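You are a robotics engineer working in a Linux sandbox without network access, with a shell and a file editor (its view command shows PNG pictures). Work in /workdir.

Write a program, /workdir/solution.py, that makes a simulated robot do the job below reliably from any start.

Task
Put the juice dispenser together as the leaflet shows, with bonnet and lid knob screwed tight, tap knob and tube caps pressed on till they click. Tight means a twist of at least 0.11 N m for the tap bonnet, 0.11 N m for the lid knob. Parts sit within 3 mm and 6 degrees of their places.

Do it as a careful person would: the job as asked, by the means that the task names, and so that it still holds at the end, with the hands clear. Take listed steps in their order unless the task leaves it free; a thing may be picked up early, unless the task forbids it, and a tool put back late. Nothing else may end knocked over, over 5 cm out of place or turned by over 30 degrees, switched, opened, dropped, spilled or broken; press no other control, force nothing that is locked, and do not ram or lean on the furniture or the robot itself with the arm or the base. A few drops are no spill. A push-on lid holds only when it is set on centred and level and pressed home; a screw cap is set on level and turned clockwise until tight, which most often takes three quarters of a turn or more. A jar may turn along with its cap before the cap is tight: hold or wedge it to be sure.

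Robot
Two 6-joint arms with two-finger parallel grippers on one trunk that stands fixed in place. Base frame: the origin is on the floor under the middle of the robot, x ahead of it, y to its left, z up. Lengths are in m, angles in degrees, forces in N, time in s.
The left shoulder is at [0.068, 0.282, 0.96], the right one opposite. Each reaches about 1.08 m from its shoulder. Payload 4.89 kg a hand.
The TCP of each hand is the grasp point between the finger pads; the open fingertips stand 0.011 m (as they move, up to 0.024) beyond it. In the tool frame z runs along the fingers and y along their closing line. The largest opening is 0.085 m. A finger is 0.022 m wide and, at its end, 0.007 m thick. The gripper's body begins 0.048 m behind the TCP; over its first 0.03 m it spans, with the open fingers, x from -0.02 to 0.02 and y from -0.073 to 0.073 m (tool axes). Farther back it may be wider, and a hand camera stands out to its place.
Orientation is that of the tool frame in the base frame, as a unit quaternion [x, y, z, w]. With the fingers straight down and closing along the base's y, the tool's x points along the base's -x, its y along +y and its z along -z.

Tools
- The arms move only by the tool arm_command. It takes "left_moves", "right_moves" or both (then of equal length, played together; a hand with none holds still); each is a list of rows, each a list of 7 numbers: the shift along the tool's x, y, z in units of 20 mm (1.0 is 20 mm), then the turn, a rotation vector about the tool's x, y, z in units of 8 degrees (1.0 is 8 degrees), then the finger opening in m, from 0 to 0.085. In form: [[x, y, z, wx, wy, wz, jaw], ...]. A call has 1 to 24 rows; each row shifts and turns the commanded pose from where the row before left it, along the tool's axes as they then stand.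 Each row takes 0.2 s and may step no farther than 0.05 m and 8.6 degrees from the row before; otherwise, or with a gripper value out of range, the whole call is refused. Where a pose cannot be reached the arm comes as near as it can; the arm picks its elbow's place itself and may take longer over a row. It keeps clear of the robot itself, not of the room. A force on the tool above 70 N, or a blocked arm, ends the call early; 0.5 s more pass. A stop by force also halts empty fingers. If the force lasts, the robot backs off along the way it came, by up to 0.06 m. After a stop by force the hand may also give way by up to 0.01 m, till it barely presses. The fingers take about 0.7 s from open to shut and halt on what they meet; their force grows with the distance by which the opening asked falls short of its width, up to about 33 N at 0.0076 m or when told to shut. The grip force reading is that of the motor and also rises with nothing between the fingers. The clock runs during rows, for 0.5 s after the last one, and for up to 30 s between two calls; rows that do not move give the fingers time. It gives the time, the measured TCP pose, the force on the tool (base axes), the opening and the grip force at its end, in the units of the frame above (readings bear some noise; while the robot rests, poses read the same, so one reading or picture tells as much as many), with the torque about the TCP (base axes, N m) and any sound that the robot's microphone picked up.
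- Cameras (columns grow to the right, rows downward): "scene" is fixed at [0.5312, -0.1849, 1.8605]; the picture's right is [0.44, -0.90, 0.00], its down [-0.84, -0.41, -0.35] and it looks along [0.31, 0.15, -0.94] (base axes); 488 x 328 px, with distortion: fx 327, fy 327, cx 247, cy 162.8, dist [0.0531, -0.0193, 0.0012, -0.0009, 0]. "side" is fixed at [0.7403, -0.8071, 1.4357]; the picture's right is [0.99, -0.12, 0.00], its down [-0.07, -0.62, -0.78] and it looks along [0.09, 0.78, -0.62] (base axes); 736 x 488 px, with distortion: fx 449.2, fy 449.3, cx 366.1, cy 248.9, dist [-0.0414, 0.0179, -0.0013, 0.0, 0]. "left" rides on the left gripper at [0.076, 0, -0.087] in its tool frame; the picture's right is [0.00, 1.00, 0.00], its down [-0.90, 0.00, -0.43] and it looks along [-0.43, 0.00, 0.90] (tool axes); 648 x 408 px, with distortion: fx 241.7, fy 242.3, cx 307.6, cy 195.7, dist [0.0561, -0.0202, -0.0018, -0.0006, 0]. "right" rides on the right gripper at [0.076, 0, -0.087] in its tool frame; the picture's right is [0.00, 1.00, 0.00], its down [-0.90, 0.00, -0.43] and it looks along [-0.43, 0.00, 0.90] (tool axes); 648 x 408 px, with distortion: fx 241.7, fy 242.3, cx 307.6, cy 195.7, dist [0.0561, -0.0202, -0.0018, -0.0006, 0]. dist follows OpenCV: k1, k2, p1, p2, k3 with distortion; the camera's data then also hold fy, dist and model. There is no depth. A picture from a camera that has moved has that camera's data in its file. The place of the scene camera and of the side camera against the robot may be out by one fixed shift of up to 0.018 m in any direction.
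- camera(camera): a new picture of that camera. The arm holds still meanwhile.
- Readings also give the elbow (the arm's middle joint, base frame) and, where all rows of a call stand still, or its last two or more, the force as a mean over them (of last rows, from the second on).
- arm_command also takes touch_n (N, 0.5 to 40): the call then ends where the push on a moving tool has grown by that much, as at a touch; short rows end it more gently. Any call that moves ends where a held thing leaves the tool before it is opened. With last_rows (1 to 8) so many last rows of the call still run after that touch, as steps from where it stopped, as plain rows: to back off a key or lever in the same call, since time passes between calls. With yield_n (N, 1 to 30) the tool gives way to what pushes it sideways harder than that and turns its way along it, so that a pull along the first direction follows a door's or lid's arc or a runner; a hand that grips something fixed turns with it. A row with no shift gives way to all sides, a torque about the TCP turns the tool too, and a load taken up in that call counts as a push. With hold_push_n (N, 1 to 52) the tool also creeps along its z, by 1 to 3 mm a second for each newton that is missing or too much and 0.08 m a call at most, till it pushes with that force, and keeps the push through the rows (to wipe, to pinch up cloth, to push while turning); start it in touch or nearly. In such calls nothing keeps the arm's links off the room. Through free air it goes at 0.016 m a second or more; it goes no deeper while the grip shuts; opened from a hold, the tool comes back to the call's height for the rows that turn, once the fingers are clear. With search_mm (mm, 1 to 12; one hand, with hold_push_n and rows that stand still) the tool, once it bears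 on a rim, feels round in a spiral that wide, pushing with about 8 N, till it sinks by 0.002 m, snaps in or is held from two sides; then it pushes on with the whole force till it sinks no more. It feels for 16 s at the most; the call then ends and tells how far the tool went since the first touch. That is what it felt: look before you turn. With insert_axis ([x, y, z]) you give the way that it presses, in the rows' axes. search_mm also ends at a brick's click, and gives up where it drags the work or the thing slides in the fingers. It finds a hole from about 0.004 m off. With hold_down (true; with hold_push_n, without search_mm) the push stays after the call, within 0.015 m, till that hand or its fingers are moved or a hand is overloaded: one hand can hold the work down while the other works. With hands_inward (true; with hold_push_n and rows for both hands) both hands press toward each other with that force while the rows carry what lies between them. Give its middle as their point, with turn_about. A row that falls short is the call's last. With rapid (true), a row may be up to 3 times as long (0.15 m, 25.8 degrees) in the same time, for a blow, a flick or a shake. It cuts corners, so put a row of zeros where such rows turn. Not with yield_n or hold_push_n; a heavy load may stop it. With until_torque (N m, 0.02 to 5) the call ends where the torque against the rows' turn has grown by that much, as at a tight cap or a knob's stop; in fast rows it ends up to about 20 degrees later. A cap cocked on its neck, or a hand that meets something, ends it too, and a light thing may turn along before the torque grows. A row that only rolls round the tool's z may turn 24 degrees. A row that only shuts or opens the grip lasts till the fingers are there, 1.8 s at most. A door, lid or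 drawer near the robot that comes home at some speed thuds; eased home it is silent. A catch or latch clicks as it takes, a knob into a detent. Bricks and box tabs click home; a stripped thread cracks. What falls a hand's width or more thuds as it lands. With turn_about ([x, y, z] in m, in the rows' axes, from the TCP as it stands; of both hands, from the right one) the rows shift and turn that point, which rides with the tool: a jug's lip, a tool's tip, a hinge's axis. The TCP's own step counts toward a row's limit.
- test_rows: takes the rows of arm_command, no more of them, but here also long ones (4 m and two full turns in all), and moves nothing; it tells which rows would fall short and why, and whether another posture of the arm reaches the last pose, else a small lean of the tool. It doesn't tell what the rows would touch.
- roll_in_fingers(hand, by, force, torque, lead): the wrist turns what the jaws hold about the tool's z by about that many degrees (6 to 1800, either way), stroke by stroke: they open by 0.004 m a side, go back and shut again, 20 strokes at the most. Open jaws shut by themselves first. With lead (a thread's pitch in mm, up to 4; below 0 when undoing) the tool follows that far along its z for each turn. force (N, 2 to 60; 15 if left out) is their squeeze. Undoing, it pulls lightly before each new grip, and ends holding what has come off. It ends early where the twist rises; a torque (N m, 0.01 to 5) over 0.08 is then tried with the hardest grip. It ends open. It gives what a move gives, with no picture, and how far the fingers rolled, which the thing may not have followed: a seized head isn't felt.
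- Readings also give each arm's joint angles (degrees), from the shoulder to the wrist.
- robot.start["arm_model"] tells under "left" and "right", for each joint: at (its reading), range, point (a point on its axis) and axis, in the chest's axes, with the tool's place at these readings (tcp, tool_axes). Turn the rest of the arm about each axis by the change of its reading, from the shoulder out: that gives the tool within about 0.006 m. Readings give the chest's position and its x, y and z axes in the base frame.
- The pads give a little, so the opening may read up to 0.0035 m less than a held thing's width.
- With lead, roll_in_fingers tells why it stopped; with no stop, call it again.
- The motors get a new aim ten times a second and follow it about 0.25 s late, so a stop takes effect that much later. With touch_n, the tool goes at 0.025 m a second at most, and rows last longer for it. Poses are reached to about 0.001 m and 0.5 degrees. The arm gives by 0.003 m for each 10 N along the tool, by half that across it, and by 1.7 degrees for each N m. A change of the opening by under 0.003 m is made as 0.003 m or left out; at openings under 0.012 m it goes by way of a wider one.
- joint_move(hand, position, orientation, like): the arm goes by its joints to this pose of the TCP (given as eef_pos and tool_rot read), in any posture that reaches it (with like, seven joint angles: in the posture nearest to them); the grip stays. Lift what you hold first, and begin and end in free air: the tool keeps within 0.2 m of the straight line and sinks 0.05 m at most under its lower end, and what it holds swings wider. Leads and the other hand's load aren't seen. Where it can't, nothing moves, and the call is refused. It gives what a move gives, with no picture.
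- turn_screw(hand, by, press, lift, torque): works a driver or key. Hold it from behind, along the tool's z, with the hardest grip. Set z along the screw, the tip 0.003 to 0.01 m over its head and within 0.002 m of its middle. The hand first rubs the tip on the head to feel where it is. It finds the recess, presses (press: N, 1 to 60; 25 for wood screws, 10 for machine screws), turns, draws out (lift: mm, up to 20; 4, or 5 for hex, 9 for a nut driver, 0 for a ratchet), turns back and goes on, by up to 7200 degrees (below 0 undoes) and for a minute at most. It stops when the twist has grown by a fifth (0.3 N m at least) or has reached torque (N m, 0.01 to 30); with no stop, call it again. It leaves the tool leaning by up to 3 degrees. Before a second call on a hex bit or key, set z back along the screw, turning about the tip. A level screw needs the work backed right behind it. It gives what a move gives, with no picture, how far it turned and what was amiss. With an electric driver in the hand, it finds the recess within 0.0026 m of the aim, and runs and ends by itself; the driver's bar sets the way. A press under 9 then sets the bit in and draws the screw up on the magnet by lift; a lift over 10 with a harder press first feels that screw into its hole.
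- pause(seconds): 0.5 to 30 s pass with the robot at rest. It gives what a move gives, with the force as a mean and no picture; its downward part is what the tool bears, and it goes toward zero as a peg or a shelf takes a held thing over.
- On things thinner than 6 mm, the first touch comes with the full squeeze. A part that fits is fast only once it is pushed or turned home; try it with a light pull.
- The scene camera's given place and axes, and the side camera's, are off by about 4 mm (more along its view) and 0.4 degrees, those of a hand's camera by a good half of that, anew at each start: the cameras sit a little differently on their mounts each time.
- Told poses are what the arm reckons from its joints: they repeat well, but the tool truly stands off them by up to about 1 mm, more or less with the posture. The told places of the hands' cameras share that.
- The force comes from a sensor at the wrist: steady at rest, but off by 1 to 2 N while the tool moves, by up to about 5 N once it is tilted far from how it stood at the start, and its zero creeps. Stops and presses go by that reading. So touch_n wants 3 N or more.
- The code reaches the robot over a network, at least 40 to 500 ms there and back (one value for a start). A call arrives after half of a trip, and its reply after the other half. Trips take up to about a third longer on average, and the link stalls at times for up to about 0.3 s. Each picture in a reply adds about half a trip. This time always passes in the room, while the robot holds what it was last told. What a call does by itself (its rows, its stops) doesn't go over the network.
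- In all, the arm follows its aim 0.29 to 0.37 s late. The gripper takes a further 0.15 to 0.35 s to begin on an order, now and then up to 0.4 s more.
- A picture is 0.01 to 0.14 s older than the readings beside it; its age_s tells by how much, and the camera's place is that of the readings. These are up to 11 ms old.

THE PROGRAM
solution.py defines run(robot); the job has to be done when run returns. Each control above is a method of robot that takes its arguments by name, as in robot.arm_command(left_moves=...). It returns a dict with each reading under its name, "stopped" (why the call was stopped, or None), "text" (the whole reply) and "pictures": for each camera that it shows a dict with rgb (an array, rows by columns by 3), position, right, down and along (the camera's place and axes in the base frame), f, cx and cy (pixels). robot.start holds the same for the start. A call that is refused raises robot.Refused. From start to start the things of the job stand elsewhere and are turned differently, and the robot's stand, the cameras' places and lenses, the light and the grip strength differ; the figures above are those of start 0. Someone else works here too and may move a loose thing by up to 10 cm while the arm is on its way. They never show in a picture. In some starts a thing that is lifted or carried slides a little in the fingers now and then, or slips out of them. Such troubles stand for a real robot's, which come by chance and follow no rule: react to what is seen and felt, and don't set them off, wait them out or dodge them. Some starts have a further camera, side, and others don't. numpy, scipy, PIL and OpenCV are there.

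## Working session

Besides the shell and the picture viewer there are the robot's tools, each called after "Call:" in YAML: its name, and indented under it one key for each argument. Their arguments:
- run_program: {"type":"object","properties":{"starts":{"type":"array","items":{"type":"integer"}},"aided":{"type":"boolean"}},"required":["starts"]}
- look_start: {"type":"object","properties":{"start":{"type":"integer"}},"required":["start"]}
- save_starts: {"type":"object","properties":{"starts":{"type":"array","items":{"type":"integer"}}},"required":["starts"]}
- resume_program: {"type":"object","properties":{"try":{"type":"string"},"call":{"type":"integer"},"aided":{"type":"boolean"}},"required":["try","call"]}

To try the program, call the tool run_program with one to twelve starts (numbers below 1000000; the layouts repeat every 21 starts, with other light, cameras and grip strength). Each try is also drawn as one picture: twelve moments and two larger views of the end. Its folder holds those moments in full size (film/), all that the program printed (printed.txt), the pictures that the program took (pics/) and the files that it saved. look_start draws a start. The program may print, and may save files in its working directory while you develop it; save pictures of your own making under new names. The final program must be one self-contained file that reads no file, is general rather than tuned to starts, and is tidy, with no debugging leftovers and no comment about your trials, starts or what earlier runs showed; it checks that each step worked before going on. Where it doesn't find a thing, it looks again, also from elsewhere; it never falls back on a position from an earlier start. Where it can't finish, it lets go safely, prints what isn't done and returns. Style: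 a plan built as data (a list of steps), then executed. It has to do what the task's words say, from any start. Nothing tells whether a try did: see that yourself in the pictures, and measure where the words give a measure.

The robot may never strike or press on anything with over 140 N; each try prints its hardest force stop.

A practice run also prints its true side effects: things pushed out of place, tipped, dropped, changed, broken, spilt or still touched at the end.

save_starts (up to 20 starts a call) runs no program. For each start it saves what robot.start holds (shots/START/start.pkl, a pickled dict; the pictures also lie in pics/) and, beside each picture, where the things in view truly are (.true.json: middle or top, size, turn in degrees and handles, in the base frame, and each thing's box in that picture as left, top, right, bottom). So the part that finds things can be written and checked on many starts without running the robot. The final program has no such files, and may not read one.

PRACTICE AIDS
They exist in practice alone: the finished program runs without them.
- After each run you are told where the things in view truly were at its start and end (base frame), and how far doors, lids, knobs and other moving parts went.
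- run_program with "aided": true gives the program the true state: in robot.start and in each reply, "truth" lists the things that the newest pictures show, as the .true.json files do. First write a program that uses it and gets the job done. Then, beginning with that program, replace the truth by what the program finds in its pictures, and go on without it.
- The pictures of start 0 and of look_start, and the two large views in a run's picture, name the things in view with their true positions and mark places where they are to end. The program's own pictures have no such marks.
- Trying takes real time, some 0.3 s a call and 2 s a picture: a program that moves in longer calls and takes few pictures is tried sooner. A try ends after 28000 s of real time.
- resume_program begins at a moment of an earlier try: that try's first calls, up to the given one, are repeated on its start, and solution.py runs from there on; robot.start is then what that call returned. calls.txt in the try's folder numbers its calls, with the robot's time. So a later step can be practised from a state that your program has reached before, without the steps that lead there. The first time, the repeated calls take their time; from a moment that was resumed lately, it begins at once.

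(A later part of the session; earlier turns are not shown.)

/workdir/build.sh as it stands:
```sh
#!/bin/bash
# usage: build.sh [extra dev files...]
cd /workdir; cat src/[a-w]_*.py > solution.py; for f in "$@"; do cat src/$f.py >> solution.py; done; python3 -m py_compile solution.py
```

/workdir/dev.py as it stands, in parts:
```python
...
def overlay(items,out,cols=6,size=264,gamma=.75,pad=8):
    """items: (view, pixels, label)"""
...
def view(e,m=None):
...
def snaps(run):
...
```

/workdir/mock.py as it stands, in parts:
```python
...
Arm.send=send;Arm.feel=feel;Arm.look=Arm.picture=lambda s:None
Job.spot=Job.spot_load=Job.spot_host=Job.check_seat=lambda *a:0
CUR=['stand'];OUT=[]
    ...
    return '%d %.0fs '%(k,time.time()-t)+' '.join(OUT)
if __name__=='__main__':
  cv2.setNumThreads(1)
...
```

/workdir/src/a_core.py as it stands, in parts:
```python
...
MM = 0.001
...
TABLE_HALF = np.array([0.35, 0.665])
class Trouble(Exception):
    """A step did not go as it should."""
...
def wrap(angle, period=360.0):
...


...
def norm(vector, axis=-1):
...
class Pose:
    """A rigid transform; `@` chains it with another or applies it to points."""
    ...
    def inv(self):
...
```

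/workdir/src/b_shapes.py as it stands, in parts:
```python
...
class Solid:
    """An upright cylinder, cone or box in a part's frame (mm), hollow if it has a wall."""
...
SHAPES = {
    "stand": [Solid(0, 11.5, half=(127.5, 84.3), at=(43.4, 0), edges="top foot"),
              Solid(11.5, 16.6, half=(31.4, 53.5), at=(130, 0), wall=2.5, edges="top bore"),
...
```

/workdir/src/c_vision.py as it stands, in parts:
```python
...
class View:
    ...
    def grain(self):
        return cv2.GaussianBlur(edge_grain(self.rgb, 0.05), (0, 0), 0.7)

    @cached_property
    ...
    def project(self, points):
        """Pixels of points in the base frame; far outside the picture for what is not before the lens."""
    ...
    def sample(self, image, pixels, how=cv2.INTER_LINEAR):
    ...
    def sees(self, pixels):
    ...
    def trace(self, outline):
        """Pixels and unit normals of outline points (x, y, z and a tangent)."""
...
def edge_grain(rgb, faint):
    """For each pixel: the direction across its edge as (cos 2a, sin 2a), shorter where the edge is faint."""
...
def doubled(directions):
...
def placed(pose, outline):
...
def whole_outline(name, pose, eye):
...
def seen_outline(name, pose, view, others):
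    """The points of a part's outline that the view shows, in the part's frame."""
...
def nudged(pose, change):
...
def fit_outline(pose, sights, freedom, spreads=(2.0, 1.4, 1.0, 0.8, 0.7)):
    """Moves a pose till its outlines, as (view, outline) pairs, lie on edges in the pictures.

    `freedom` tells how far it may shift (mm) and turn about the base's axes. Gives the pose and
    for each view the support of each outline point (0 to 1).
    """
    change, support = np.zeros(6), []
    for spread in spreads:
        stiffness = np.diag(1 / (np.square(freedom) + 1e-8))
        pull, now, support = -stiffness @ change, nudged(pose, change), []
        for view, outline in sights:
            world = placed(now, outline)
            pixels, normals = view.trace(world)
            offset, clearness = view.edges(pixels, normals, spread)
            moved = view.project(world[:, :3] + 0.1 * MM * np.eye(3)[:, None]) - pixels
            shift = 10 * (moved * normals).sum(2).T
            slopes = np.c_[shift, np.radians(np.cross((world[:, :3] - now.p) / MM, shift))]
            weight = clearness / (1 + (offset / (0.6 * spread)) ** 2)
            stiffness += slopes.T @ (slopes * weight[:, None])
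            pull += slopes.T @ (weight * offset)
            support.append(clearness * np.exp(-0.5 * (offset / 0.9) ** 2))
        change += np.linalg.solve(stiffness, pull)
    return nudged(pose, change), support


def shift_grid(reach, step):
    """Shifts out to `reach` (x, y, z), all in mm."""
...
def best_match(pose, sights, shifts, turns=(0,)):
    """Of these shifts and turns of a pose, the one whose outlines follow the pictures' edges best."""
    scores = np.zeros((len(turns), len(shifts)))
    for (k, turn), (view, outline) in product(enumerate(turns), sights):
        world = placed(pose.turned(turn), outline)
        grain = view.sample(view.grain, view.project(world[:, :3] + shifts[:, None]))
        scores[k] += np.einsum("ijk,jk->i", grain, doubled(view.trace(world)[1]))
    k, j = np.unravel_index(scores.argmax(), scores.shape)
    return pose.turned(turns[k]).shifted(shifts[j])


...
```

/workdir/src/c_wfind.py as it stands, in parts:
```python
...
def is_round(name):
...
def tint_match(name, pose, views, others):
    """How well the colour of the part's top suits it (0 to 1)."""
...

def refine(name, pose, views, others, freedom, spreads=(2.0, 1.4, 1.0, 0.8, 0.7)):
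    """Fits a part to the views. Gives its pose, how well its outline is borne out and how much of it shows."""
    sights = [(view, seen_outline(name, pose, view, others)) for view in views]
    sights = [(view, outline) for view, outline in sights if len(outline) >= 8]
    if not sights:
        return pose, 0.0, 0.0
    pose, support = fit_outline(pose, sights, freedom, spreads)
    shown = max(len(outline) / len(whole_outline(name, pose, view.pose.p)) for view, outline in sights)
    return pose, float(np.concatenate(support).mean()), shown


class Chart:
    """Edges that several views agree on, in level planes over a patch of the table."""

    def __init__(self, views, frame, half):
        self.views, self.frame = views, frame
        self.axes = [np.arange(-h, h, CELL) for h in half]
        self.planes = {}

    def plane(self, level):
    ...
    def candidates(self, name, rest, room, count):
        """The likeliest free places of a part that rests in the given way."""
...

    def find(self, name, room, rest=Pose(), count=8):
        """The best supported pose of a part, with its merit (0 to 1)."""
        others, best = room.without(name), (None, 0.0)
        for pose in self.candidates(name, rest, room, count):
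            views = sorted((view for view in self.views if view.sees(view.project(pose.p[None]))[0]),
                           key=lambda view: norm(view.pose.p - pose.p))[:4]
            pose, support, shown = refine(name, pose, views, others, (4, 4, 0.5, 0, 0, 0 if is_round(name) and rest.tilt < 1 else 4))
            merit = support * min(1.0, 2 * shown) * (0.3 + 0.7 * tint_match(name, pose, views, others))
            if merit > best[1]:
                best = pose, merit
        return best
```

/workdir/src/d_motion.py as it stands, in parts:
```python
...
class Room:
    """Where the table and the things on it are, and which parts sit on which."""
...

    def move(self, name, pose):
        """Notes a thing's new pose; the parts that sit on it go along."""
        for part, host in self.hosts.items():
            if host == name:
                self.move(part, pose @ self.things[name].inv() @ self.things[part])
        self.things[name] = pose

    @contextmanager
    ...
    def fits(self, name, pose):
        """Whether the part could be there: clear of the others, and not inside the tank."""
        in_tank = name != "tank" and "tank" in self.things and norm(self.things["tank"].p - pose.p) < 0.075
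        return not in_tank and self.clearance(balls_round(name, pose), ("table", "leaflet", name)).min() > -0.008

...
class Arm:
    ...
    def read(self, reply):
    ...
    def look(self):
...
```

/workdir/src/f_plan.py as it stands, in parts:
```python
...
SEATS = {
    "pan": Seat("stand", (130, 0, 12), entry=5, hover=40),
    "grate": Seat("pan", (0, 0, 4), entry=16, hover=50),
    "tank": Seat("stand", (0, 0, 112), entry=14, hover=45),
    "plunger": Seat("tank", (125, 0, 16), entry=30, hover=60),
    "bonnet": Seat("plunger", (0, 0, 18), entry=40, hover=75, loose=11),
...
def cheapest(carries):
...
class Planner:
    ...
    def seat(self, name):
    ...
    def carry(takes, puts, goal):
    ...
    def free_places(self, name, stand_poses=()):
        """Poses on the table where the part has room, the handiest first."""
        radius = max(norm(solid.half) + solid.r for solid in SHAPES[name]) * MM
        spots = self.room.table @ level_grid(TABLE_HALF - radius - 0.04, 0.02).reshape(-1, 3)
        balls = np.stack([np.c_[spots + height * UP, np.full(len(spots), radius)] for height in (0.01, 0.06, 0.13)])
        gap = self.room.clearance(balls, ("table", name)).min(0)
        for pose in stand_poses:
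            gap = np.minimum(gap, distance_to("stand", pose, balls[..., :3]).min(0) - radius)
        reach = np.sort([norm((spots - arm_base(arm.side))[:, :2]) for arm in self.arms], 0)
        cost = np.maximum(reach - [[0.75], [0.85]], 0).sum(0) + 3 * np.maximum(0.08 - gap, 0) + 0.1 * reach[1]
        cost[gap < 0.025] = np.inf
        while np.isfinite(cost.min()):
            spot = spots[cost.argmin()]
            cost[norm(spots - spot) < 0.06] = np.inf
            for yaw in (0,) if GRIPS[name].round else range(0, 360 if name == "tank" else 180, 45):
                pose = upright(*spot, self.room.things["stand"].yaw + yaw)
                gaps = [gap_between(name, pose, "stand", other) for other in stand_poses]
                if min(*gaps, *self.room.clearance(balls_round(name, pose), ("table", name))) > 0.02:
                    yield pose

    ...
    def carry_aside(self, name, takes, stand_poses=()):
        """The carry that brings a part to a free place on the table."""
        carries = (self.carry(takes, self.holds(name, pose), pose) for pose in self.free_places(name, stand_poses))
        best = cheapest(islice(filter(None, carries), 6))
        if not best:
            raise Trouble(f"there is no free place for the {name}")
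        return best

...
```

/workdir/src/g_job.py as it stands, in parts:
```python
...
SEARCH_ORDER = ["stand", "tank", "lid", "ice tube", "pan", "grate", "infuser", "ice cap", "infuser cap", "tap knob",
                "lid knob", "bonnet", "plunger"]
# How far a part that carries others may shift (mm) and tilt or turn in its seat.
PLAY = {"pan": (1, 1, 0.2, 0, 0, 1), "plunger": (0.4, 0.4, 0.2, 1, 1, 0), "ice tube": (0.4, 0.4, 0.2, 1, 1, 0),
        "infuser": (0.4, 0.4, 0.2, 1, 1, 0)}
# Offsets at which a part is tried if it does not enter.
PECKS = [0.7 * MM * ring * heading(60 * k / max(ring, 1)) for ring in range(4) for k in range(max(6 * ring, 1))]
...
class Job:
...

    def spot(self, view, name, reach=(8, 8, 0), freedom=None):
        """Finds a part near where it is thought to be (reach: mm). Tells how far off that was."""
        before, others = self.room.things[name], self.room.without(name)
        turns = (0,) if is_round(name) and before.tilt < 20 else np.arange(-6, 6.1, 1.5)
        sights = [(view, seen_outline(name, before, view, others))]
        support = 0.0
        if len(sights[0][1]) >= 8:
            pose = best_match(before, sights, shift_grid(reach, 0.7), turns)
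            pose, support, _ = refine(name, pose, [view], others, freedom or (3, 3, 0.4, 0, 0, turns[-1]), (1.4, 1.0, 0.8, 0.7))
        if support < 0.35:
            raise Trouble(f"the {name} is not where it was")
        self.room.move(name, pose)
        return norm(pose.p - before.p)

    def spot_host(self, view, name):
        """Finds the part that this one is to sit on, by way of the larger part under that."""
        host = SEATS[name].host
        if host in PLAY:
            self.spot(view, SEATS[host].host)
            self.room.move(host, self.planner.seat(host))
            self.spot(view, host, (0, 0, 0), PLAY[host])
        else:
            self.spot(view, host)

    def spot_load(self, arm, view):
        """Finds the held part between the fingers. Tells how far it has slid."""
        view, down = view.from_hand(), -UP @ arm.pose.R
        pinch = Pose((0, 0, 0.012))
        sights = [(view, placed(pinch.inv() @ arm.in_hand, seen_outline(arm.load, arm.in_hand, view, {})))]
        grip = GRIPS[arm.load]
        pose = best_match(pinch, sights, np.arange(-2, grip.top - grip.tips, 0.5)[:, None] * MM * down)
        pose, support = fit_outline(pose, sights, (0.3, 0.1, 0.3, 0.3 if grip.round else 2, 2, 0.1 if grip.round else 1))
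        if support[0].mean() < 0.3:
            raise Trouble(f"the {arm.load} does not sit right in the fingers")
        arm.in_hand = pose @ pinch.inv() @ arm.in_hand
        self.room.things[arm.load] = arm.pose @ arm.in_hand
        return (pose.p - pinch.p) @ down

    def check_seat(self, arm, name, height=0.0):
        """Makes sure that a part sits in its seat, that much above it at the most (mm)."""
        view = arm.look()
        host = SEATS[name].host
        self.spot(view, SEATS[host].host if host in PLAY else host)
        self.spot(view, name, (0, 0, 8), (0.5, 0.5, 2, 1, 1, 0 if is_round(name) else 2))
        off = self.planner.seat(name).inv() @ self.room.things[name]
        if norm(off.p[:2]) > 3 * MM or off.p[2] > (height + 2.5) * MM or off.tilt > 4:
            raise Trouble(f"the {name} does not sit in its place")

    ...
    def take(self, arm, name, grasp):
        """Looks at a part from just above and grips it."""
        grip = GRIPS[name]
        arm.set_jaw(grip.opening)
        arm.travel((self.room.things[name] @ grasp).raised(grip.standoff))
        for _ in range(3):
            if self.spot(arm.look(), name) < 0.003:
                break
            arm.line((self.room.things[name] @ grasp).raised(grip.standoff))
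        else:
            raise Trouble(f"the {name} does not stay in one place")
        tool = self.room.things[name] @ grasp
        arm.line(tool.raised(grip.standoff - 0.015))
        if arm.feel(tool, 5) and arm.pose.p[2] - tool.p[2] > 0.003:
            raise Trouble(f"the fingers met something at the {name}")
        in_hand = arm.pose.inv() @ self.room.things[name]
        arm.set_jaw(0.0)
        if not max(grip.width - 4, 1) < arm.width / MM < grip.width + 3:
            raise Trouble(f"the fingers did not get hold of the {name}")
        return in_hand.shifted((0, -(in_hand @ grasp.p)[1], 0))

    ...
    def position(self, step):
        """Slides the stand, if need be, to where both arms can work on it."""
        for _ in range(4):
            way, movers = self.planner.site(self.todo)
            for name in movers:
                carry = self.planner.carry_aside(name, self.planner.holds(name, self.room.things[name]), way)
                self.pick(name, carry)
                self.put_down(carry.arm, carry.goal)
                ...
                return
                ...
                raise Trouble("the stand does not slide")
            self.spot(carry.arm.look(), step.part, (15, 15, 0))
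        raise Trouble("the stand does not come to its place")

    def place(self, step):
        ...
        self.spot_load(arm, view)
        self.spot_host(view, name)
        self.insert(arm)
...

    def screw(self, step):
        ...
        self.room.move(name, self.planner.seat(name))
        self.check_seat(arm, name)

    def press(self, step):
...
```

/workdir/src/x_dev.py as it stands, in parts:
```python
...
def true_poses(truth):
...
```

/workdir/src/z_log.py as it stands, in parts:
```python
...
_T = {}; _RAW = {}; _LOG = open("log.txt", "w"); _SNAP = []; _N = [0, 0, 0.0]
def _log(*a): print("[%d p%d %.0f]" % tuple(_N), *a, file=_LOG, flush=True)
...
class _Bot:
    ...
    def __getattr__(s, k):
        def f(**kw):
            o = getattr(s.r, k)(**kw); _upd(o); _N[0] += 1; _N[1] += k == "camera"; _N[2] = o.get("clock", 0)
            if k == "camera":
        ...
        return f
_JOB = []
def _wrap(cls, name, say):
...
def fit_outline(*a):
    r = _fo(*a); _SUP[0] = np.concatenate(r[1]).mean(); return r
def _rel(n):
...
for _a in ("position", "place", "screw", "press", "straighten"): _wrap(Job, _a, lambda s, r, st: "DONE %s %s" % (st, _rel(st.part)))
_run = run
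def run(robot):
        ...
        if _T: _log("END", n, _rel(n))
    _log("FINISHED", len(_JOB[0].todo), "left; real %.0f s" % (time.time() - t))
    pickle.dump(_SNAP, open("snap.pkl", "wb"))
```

View /workdir/v/a.png

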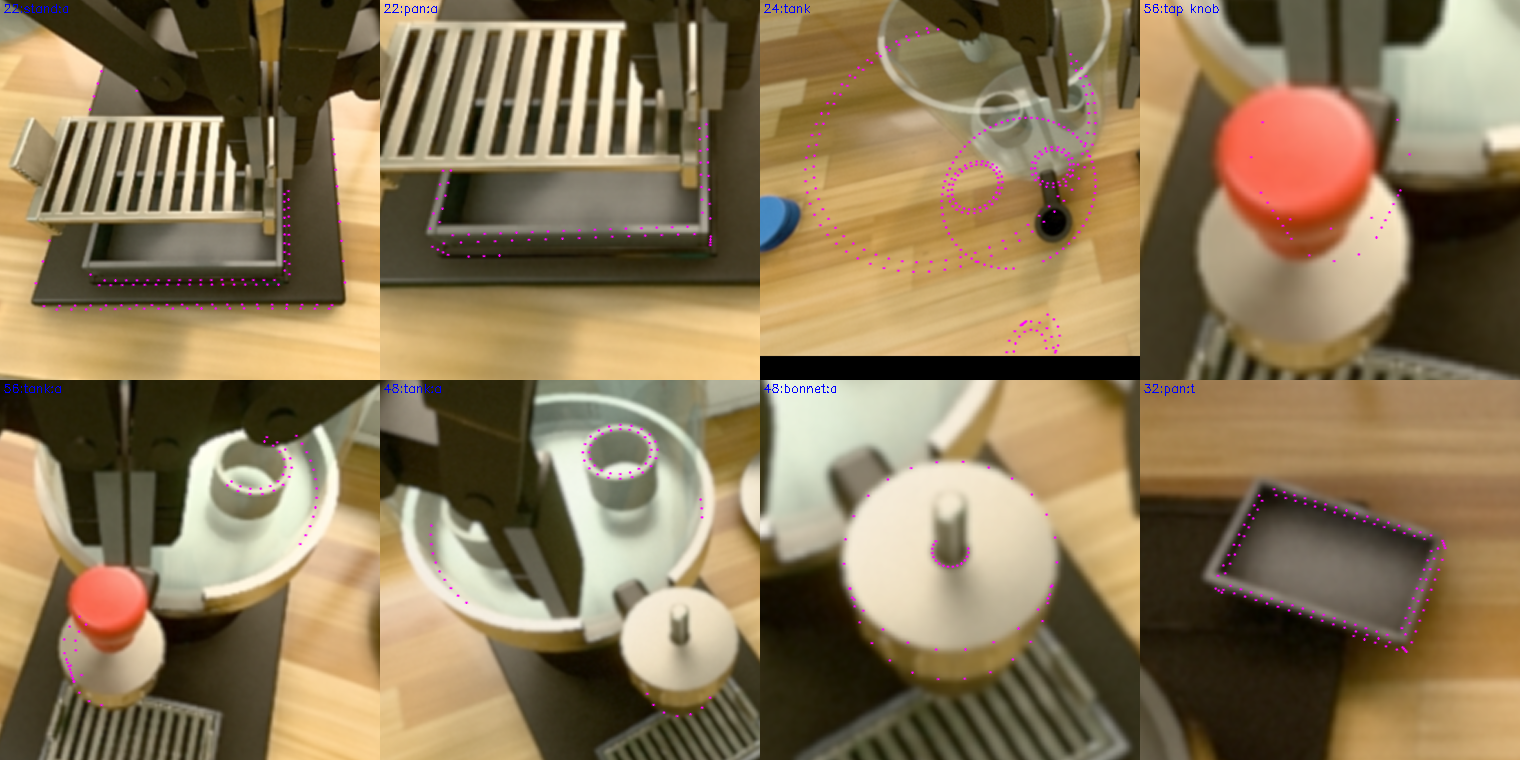

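```bash
cd /workdir && python3 - <<'E'
def sub(f,*pairs):
    s=open('src/'+f).read()
    for a,b in zip(pairs[::2],pairs[1::2]):
        assert a in s,(f,a); s=s.replace(a,b)
    open('src/'+f,'w').write(s)
def cut(f,a,b,new):
    s=open('src/'+f).read();i=s.index(a);j=s.index(b,i+1) if b else len(s);open('src/'+f,'w').write(s[:i]+new+s[j:])
import inspect
open('ed.py','w').write('''def sub(f,*pairs):
    s=open('/workdir/src/'+f).read()
    for a,b in zip(pairs[::2],pairs[1::2]):
        assert a in s,(f,a); s=s.replace(a,b)
    open('/workdir/src/'+f,'w').write(s)
def cut(f,a,b,new):
    s=open('/workdir/src/'+f).read();i=s.index(a);j=s.index(b,i+1) if b else len(s);open('/workdir/src/'+f,'w').write(s[:i]+new+s[j:])
''')
sub('b_shapes.py','Solid(0, 11.5, half=(127.5, 84.3), at=(43.4, 0)','Solid(1.3, 10.7, half=(128.2, 84.8), at=(43.5, 0)')
sub('d_motion.py','''    def move(self, name, pose):
        """Notes a thing's new pose; the parts that sit on it go along."""
        for part, host in self.hosts.items():
            if host == name:
                self.move(part, pose @ self.things[name].inv() @ self.things[part])
        self.things[name] = pose
''','''    def stack(self, name, pose):
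        """A thing at that pose, with all the parts that sit on it: {name: pose}."""
        stack = {name: pose}
        for part, host in self.hosts.items():
            if host == name:
                stack.update(self.stack(part, pose @ self.things[name].inv() @ self.things[part]))
        return stack

    def move(self, name, pose):
        self.things.update(self.stack(name, pose))

    def sights(self, name, pose, views):
        """What the views would show of that stack: (view, outline in the thing's frame) pairs."""
        stack = self.stack(name, pose)
        things = {**self.things, **stack}
        sights = [(view, np.vstack([placed(pose.inv() @ at, seen_outline(part, at, view, things))
                                    for part, at in stack.items()])) for view in views]
        return [(view, outline) for view, outline in sights if len(outline) >= 8]
''','''("table", "leaflet", name)).min()''','''("table", "leaflet", *self.stack(name, pose))).min()''',
'in_tank = name != "tank" and','in_tank = name not in ("stand", "tank") and')
cut('c_wfind.py','def refine','class Chart','')
cut('c_wfind.py','            pose, support, shown = refine','            if merit >','''            sights = room.sights(name, pose, views)
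            if not sights:
                continue
            pose, support = fit_outline(pose, sights, (4, 4, 0.5, 0, 0, 0 if is_round(name) and rest.tilt < 1 else 4))
            shown = max(len(outline) / len(whole_outline(name, pose, view.pose.p)) for view, outline in sights)
            merit = support * min(1.0, 2 * shown) * (0.3 + 0.7 * tint_match(name, pose, views, others))
''')
sub('c_wfind.py','''        for pose in self.candidates(name, rest, room, count):
            views = sorted((view for view in self.views if view.sees(view.project(pose.p[None]))[0]),
                           key=lambda view: norm(view.pose.p - pose.p))[:4]
''','''        poses = self.candidates(name, rest, room, count)
        if name in room.things:
            last = room.things[name]
            poses.append(best_match(last, room.sights(name, last, self.nearest_views(last)), shift_grid((110, 110, 0), 2.5)))
        for pose in poses:
            views = self.nearest_views(pose)
''','''    def find(self''','''    def nearest_views(self, pose):
        views = [view for view in self.views if view.sees(view.project(pose.p[None]))[0]]
        return sorted(views, key=lambda view: norm(view.pose.p - pose.p))[:4]

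    def find(self''')
sub('c_vision.py','''Gives the pose and
    for each view the support of each outline point (0 to 1).''','''Gives the pose and
    how well the pictures bear it out (0 to 1).''','return nudged(pose, change), support','return nudged(pose, change), float(np.concatenate(support).mean())',
'''        grain = view.sample(view.grain, view.project(world[:, :3] + shifts[:, None]))
        scores[k] += np.einsum("ijk,jk->i", grain, doubled(view.trace(world)[1]))
''','''        for some in np.array_split(world, 1 + len(world) * len(shifts) // 200000):
            grain = view.sample(view.grain, view.project(some[:, :3] + shifts[:, None]))
            scores[k] += np.einsum("ijk,jk->i", grain, doubled(view.trace(some)[1]))
''')
cut('g_job.py','# How far a part that','# Offsets','''# How far a part may be off where it was last seen: shifts (mm), tilts and turn.
LOOSE = (8, 8, 0.5, 0, 0, 6)
PLAY = {"stand": (8, 8, 0.5, 0, 0, 0.1), "pan": (1, 1, 0.2, 0, 0, 0.5), "tank": (0.3, 0.3, 0.2, 0, 0, 5),
        "plunger": (0.7, 0.7, 0.1, 0.5, 0.5, 0), "ice tube": (0.7, 0.7, 0.2, 1, 1, 0),
        "infuser": (0.7, 0.7, 0.2, 1, 1, 0), "lid": (1.5, 1.5, 0.3, 0, 0, 0)}
JUST_SET = (1.5, 1.5, 5, 1, 1, 1)
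''')
cut('g_job.py','    def spot(self','    def spot_load','''    def spot(self, view, name, freedom):
        """Finds a part, with all that sits on it, near where it was last seen. Tells how far off that was."""
        before, support = self.room.things[name], 0.0
        sights = self.room.sights(name, before, [view])
        swing = 0 if is_round(name) and before.tilt < 20 else freedom[5]
        if sights:
            turns = np.linspace(-swing, swing, 1 + 2 * int(1.5 * swing))
            pose = best_match(before, sights, shift_grid(freedom[:3], max(0.7, freedom[0] / 8)), turns)
            pose, support = fit_outline(pose, sights, (*freedom[:5], swing), (1.4, 1.0, 0.8, 0.7))
        if support < 0.35:
            raise Trouble(f"the {name} is not where it was")
        self.room.move(name, pose)
        return norm(pose.p - before.p)

    def locate(self, view, name):
        """Finds a loose part, or a built-in one by way of all the parts under it."""
        if name in self.room.hosts:
            return self.locate(view, self.room.hosts[name]) + self.spot(view, name, PLAY[name])
        return self.spot(view, name, PLAY[name] if name == "stand" and "tank" in self.room.hosts else LOOSE)

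''')
sub('g_job.py','if support[0].mean() < 0.3','if support < 0.3','''        host = SEATS[name].host
        self.spot(view, SEATS[host].host if host in PLAY else host)
        self.spot(view, name, (0, 0, 8), (0.5, 0.5, 2, 1, 1, 0 if is_round(name) else 2))
''','''        self.locate(view, "tank" if "tank" in self.room.hosts else "stand")
        self.spot(view, name, JUST_SET)
''','if self.spot(arm.look(), name) < 0.003','if self.locate(arm.look(), name) < 0.003','self.spot_host(view, name)','self.locate(view, seat.host)',
'step.part, (15, 15, 0))','step.part, 2 * np.array(LOOSE))','(height + 2.5) * MM','(height + 3) * MM',
'''            self.check_seat(arm, name)
            turn =''','''            self.locate(arm.look(), name)
            turn =''')
sub('f_plan.py','''+ 0.1 * reach[1]
''','''
        cost += 0.15 * (norm(spots - self.room.things[name].p) + norm(spots - self.room.things["stand"].p))
''','best = cheapest(islice(filter(None, carries), 6))','best = min(islice(filter(None, carries), 6), key=lambda carry: carry.cost // 3, default=None)','gap, 0) \n','gap, 0)\n')
sub('z_log.py','np.concatenate(r[1]).mean()','r[1]','_N[2] = o.get("clock", 0)','_N[2] = o.get("clock", _N[2]); _TM[k == "camera"] += time.time() - t0','o = getattr(s.r, k)','t0 = time.time(); o = getattr(s.r, k)','_JOB = []','_JOB = []; _TM = [0, 0]',
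'"left; real %.0f s" % (time.time() - t))','"left; real %.0f s" % (time.time() - t), np.round(_TM))',
'_run = run','''_work = Job.work
def _skipping(s):
    global ATTEMPTS
    ATTEMPTS = 3
    for _ in range(3):
        _work(s)
        if not s.todo or not _T: return
        st = s.todo.pop(0); _log("SKIPPED", st, _RAW[st.part])
        if st.part in ("stand", "tank") and st.action != "straighten": return
        if st.action == "place":
            gone = [st.part] + [n for n in SEATS if SEATS[n].host == st.part]
            s.todo = [x for x in s.todo if x.part not in gone]; SEARCH_ORDER.remove(st.part); s.room.things[st.part] = _T[st.part]
Job.work = _skipping
_run = run''')
E
sed -i 's/Job.spot=Job.spot_load=Job.spot_host/Job.spot=Job.spot_load=Job.locate/' mock.py
cat > t6.py <<'E'
from dev import *
class J(Job):
    def __init__(s,e): s.room=Room(Pose(*e['table']));s.room.things=dict(e['things']);s.room.hosts=e['hosts']
if __name__=='__main__':
  L=snaps('024_start66')
  for k,n in((18,'stand'),(22,'pan'),(39,'stand'),(43,'tank'),(47,'plunger'),(50,'tank'),(37,'tank')):
    e=L[k];j=J(e);t=time.time();j.locate(view(e,e['m']),n);P=j.room.things[n];T=true_poses(e['truth'])[n];print(k,n,((P.p-T.p)/MM).round(1),round(wrap(P.yaw-T.yaw,180),1),round(time.time()-t,2))
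  j=J(L[55]);C=Chart([view(e,e['m']) for e in L[57:69]],j.room.table,TABLE_HALF+.03);t=time.time();P,m=C.find('stand',j.room);print(P.p,m,time.time()-t)
E
export OMP_NUM_THREADS=1; python3 t6.py; python3 mock.py "[4,9]" | cut -c1-400; ./build.sh x_dev z_log
```

```text
18 stand [0.6 1.  0.4] -0.2 0.08
22 pan [-1.9 -0.3  0.3] -0.2 0.13
39 stand [0.2 0.8 1. ] -0.6 0.2
43 tank [0.7 1.  1.2] -0.4 0.1
47 plunger [-0.5  0.4  0.2] 67.5 0.11
50 tank [1.1 0.3 1.2] -0.5 0.11
37 tank [0.3 1.  1.5] -0.6 0.14
[0.7997 0.1354 0.7403] 0.4787714592379351 5.280818700790405
4 16s site[-0.19  0.07]['pan', 'tank', 'bonnet'] *ppan:L0/0 *tank:L0/0 *bnet:R0/0 site[0. 0.][] *ppan:L17/10 ppan:L6/0 gate:R9/10 tank:L0/0 pger:L2/0 *bnet:R11/0 bnet:L5/0 scr45 tnob:L1/0 iube:L7/0 iser:L7/0 icap:L6/0 icap:L6/0 llid:R4/10 lnob:R4/10 scr120
9 20s site[-0.07 -0.05]['pan', 'grate', 'lid'] *ppan:R0/0 *gate:R0/0 *llid:R0/0 site[0. 0.][] ppan:R5/0 gate:L5/0 tank:L0/0 pger:L2/0 bnet:L4/0 scr87 *tnob:L20/40 tnob:L1/0 *iube:L19/20 iube:R8/10 *iser:L13/0 iser:R7/0 *icap:L15/0 icap:R9/0 *icap:L14/0 icap:R8/0 llid:R0/0 lnob:R0/0 scr120
```

```bash
cd /workdir && cat > t7.py <<'E'
from t6 import *
L=snaps('024_start66');e=L[22];v=view(e,e['m']);it=[];j=J(e)
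for k in range(2):
    P=j.room.things['stand'];o=j.room.sights('stand',P,[v])[0][1];o=o[o[:,0]>.08];it.append((v,v.project(P@o[:,:3]),''));print(P.p,j.room.things['pan'].p)
    j.locate(v,'pan')
overlay(it,'v/a.png',cols=2,size=780,gamma=.55)
print(true_poses(e['truth'])['pan'].p,true_poses(L[19]['truth'])['pan'].p,true_poses(L[23]['truth'])['pan'].p)
E
python3 t7.py
```

```text
[0.8004 0.1351 0.7403] [0.6757 0.0985 0.7523]
[0.7988 0.1357 0.7403] [0.6731 0.0977 0.7523]
[0.675 0.098 0.752] [0.675 0.098 0.752] [0.675 0.097 0.752]
```

View /workdir/v/a.png

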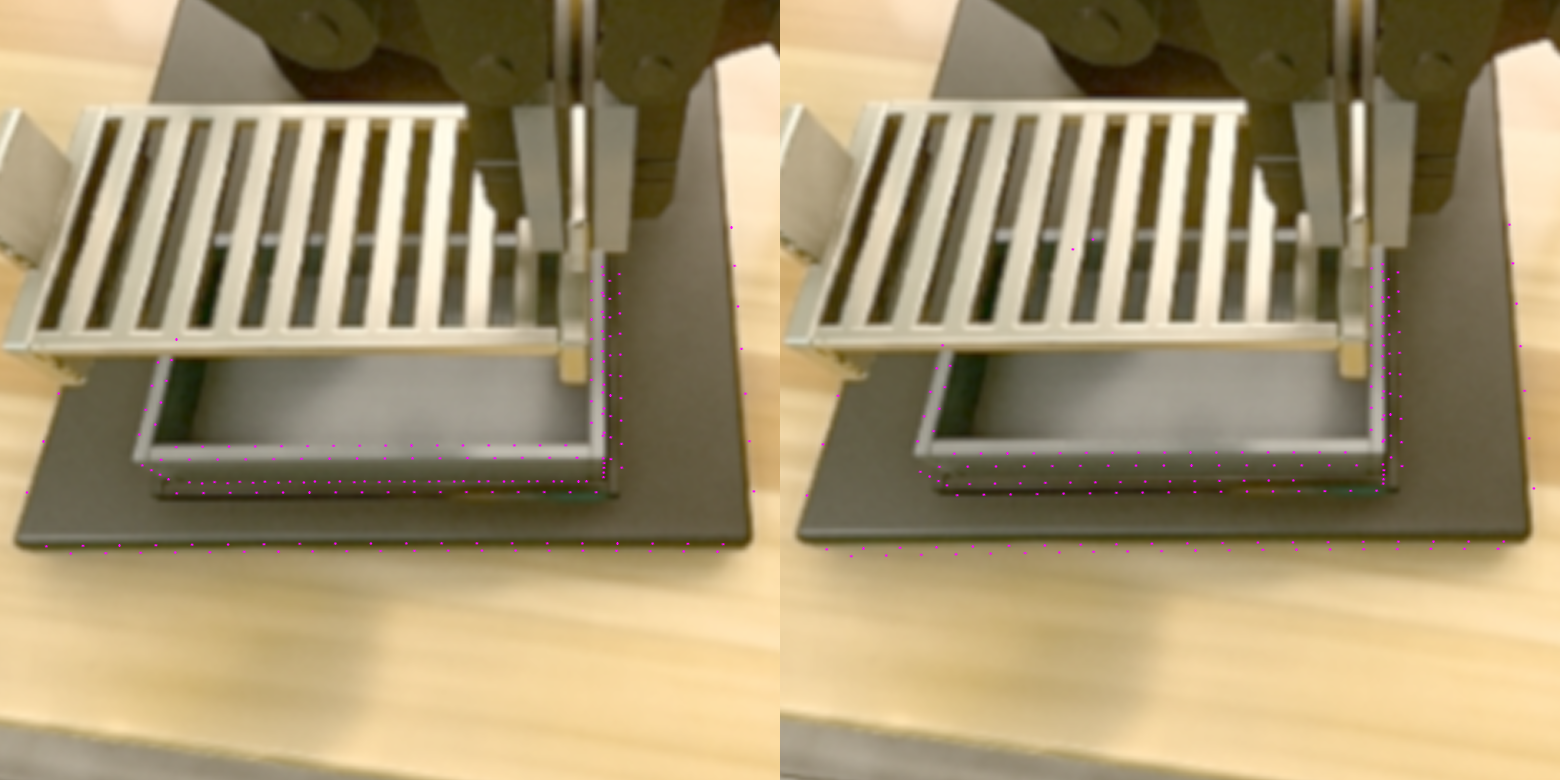

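```bash
cd /workdir && python3 - <<'E'
from ed import *
sub('b_shapes.py','Solid(1.3, 10.7, half=(128.2, 84.8), at=(43.5, 0)','Solid(0.5, 11.5, half=(127.5, 84.3), at=(43.4, 0)')
sub('c_vision.py','''        return cv2.GaussianBlur(edge_grain(self.rgb, 0.05), (0, 0), 0.7)
''','''        grain = edge_grain(self.rgb, 0.05)
        return cv2.GaussianBlur(grain, (0, 0), 0.6) - 0.7 * cv2.GaussianBlur(grain, (0, 0), 2.5)
''')
sub('g_job.py','''            pose = best_match(before, sights, shift_grid(freedom[:3], max(0.7, freedom[0] / 8)), turns)
            pose, support = fit_outline(pose, sights, (*freedom[:5], swing), (1.4, 1.0, 0.8, 0.7))
''','''            guesses = before, best_match(before, sights, shift_grid(freedom[:3], max(0.6, freedom[0] / 10)), turns)
            pose, support = max((fit_outline(guess, sights, (*freedom[:5], swing), (1.4, 1.0, 0.8, 0.7))
                                 for guess in guesses), key=lambda fit: fit[1] - 15 * min(norm(fit[0].p - before.p), 0.003))
''')
E
export OMP_NUM_THREADS=1; python3 t6.py; python3 t4.py | tail -2;  ./build.sh x_dev z_log
```

```text
18 stand [0.8 0.7 0.5] -0.3 0.06
22 pan [0.8 0.5 0.3] -0.3 0.13
39 stand [-0.   1.   1.2] -0.5 0.2
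43 tank [0.4 0.9 1.5] -0.5 0.1
47 plunger [-0.6  0.5  0.4] 67.5 0.11
50 tank [0.9 0.2 1.4] -0.5 0.11
37 tank [0.3 1.  1.5] -0.6 0.15
[0.7998 0.1354 0.7407] 0.48801266784678676 4.327182769775391
[-0.2242 -0.0963  0.103  -0.0677  0.0502 -0.0087] [0.2588 0.2591 0.4081 0.0999 0.09   0.0828]
[(0, np.float64(0.03), np.float64(-0.02), 0)]
```

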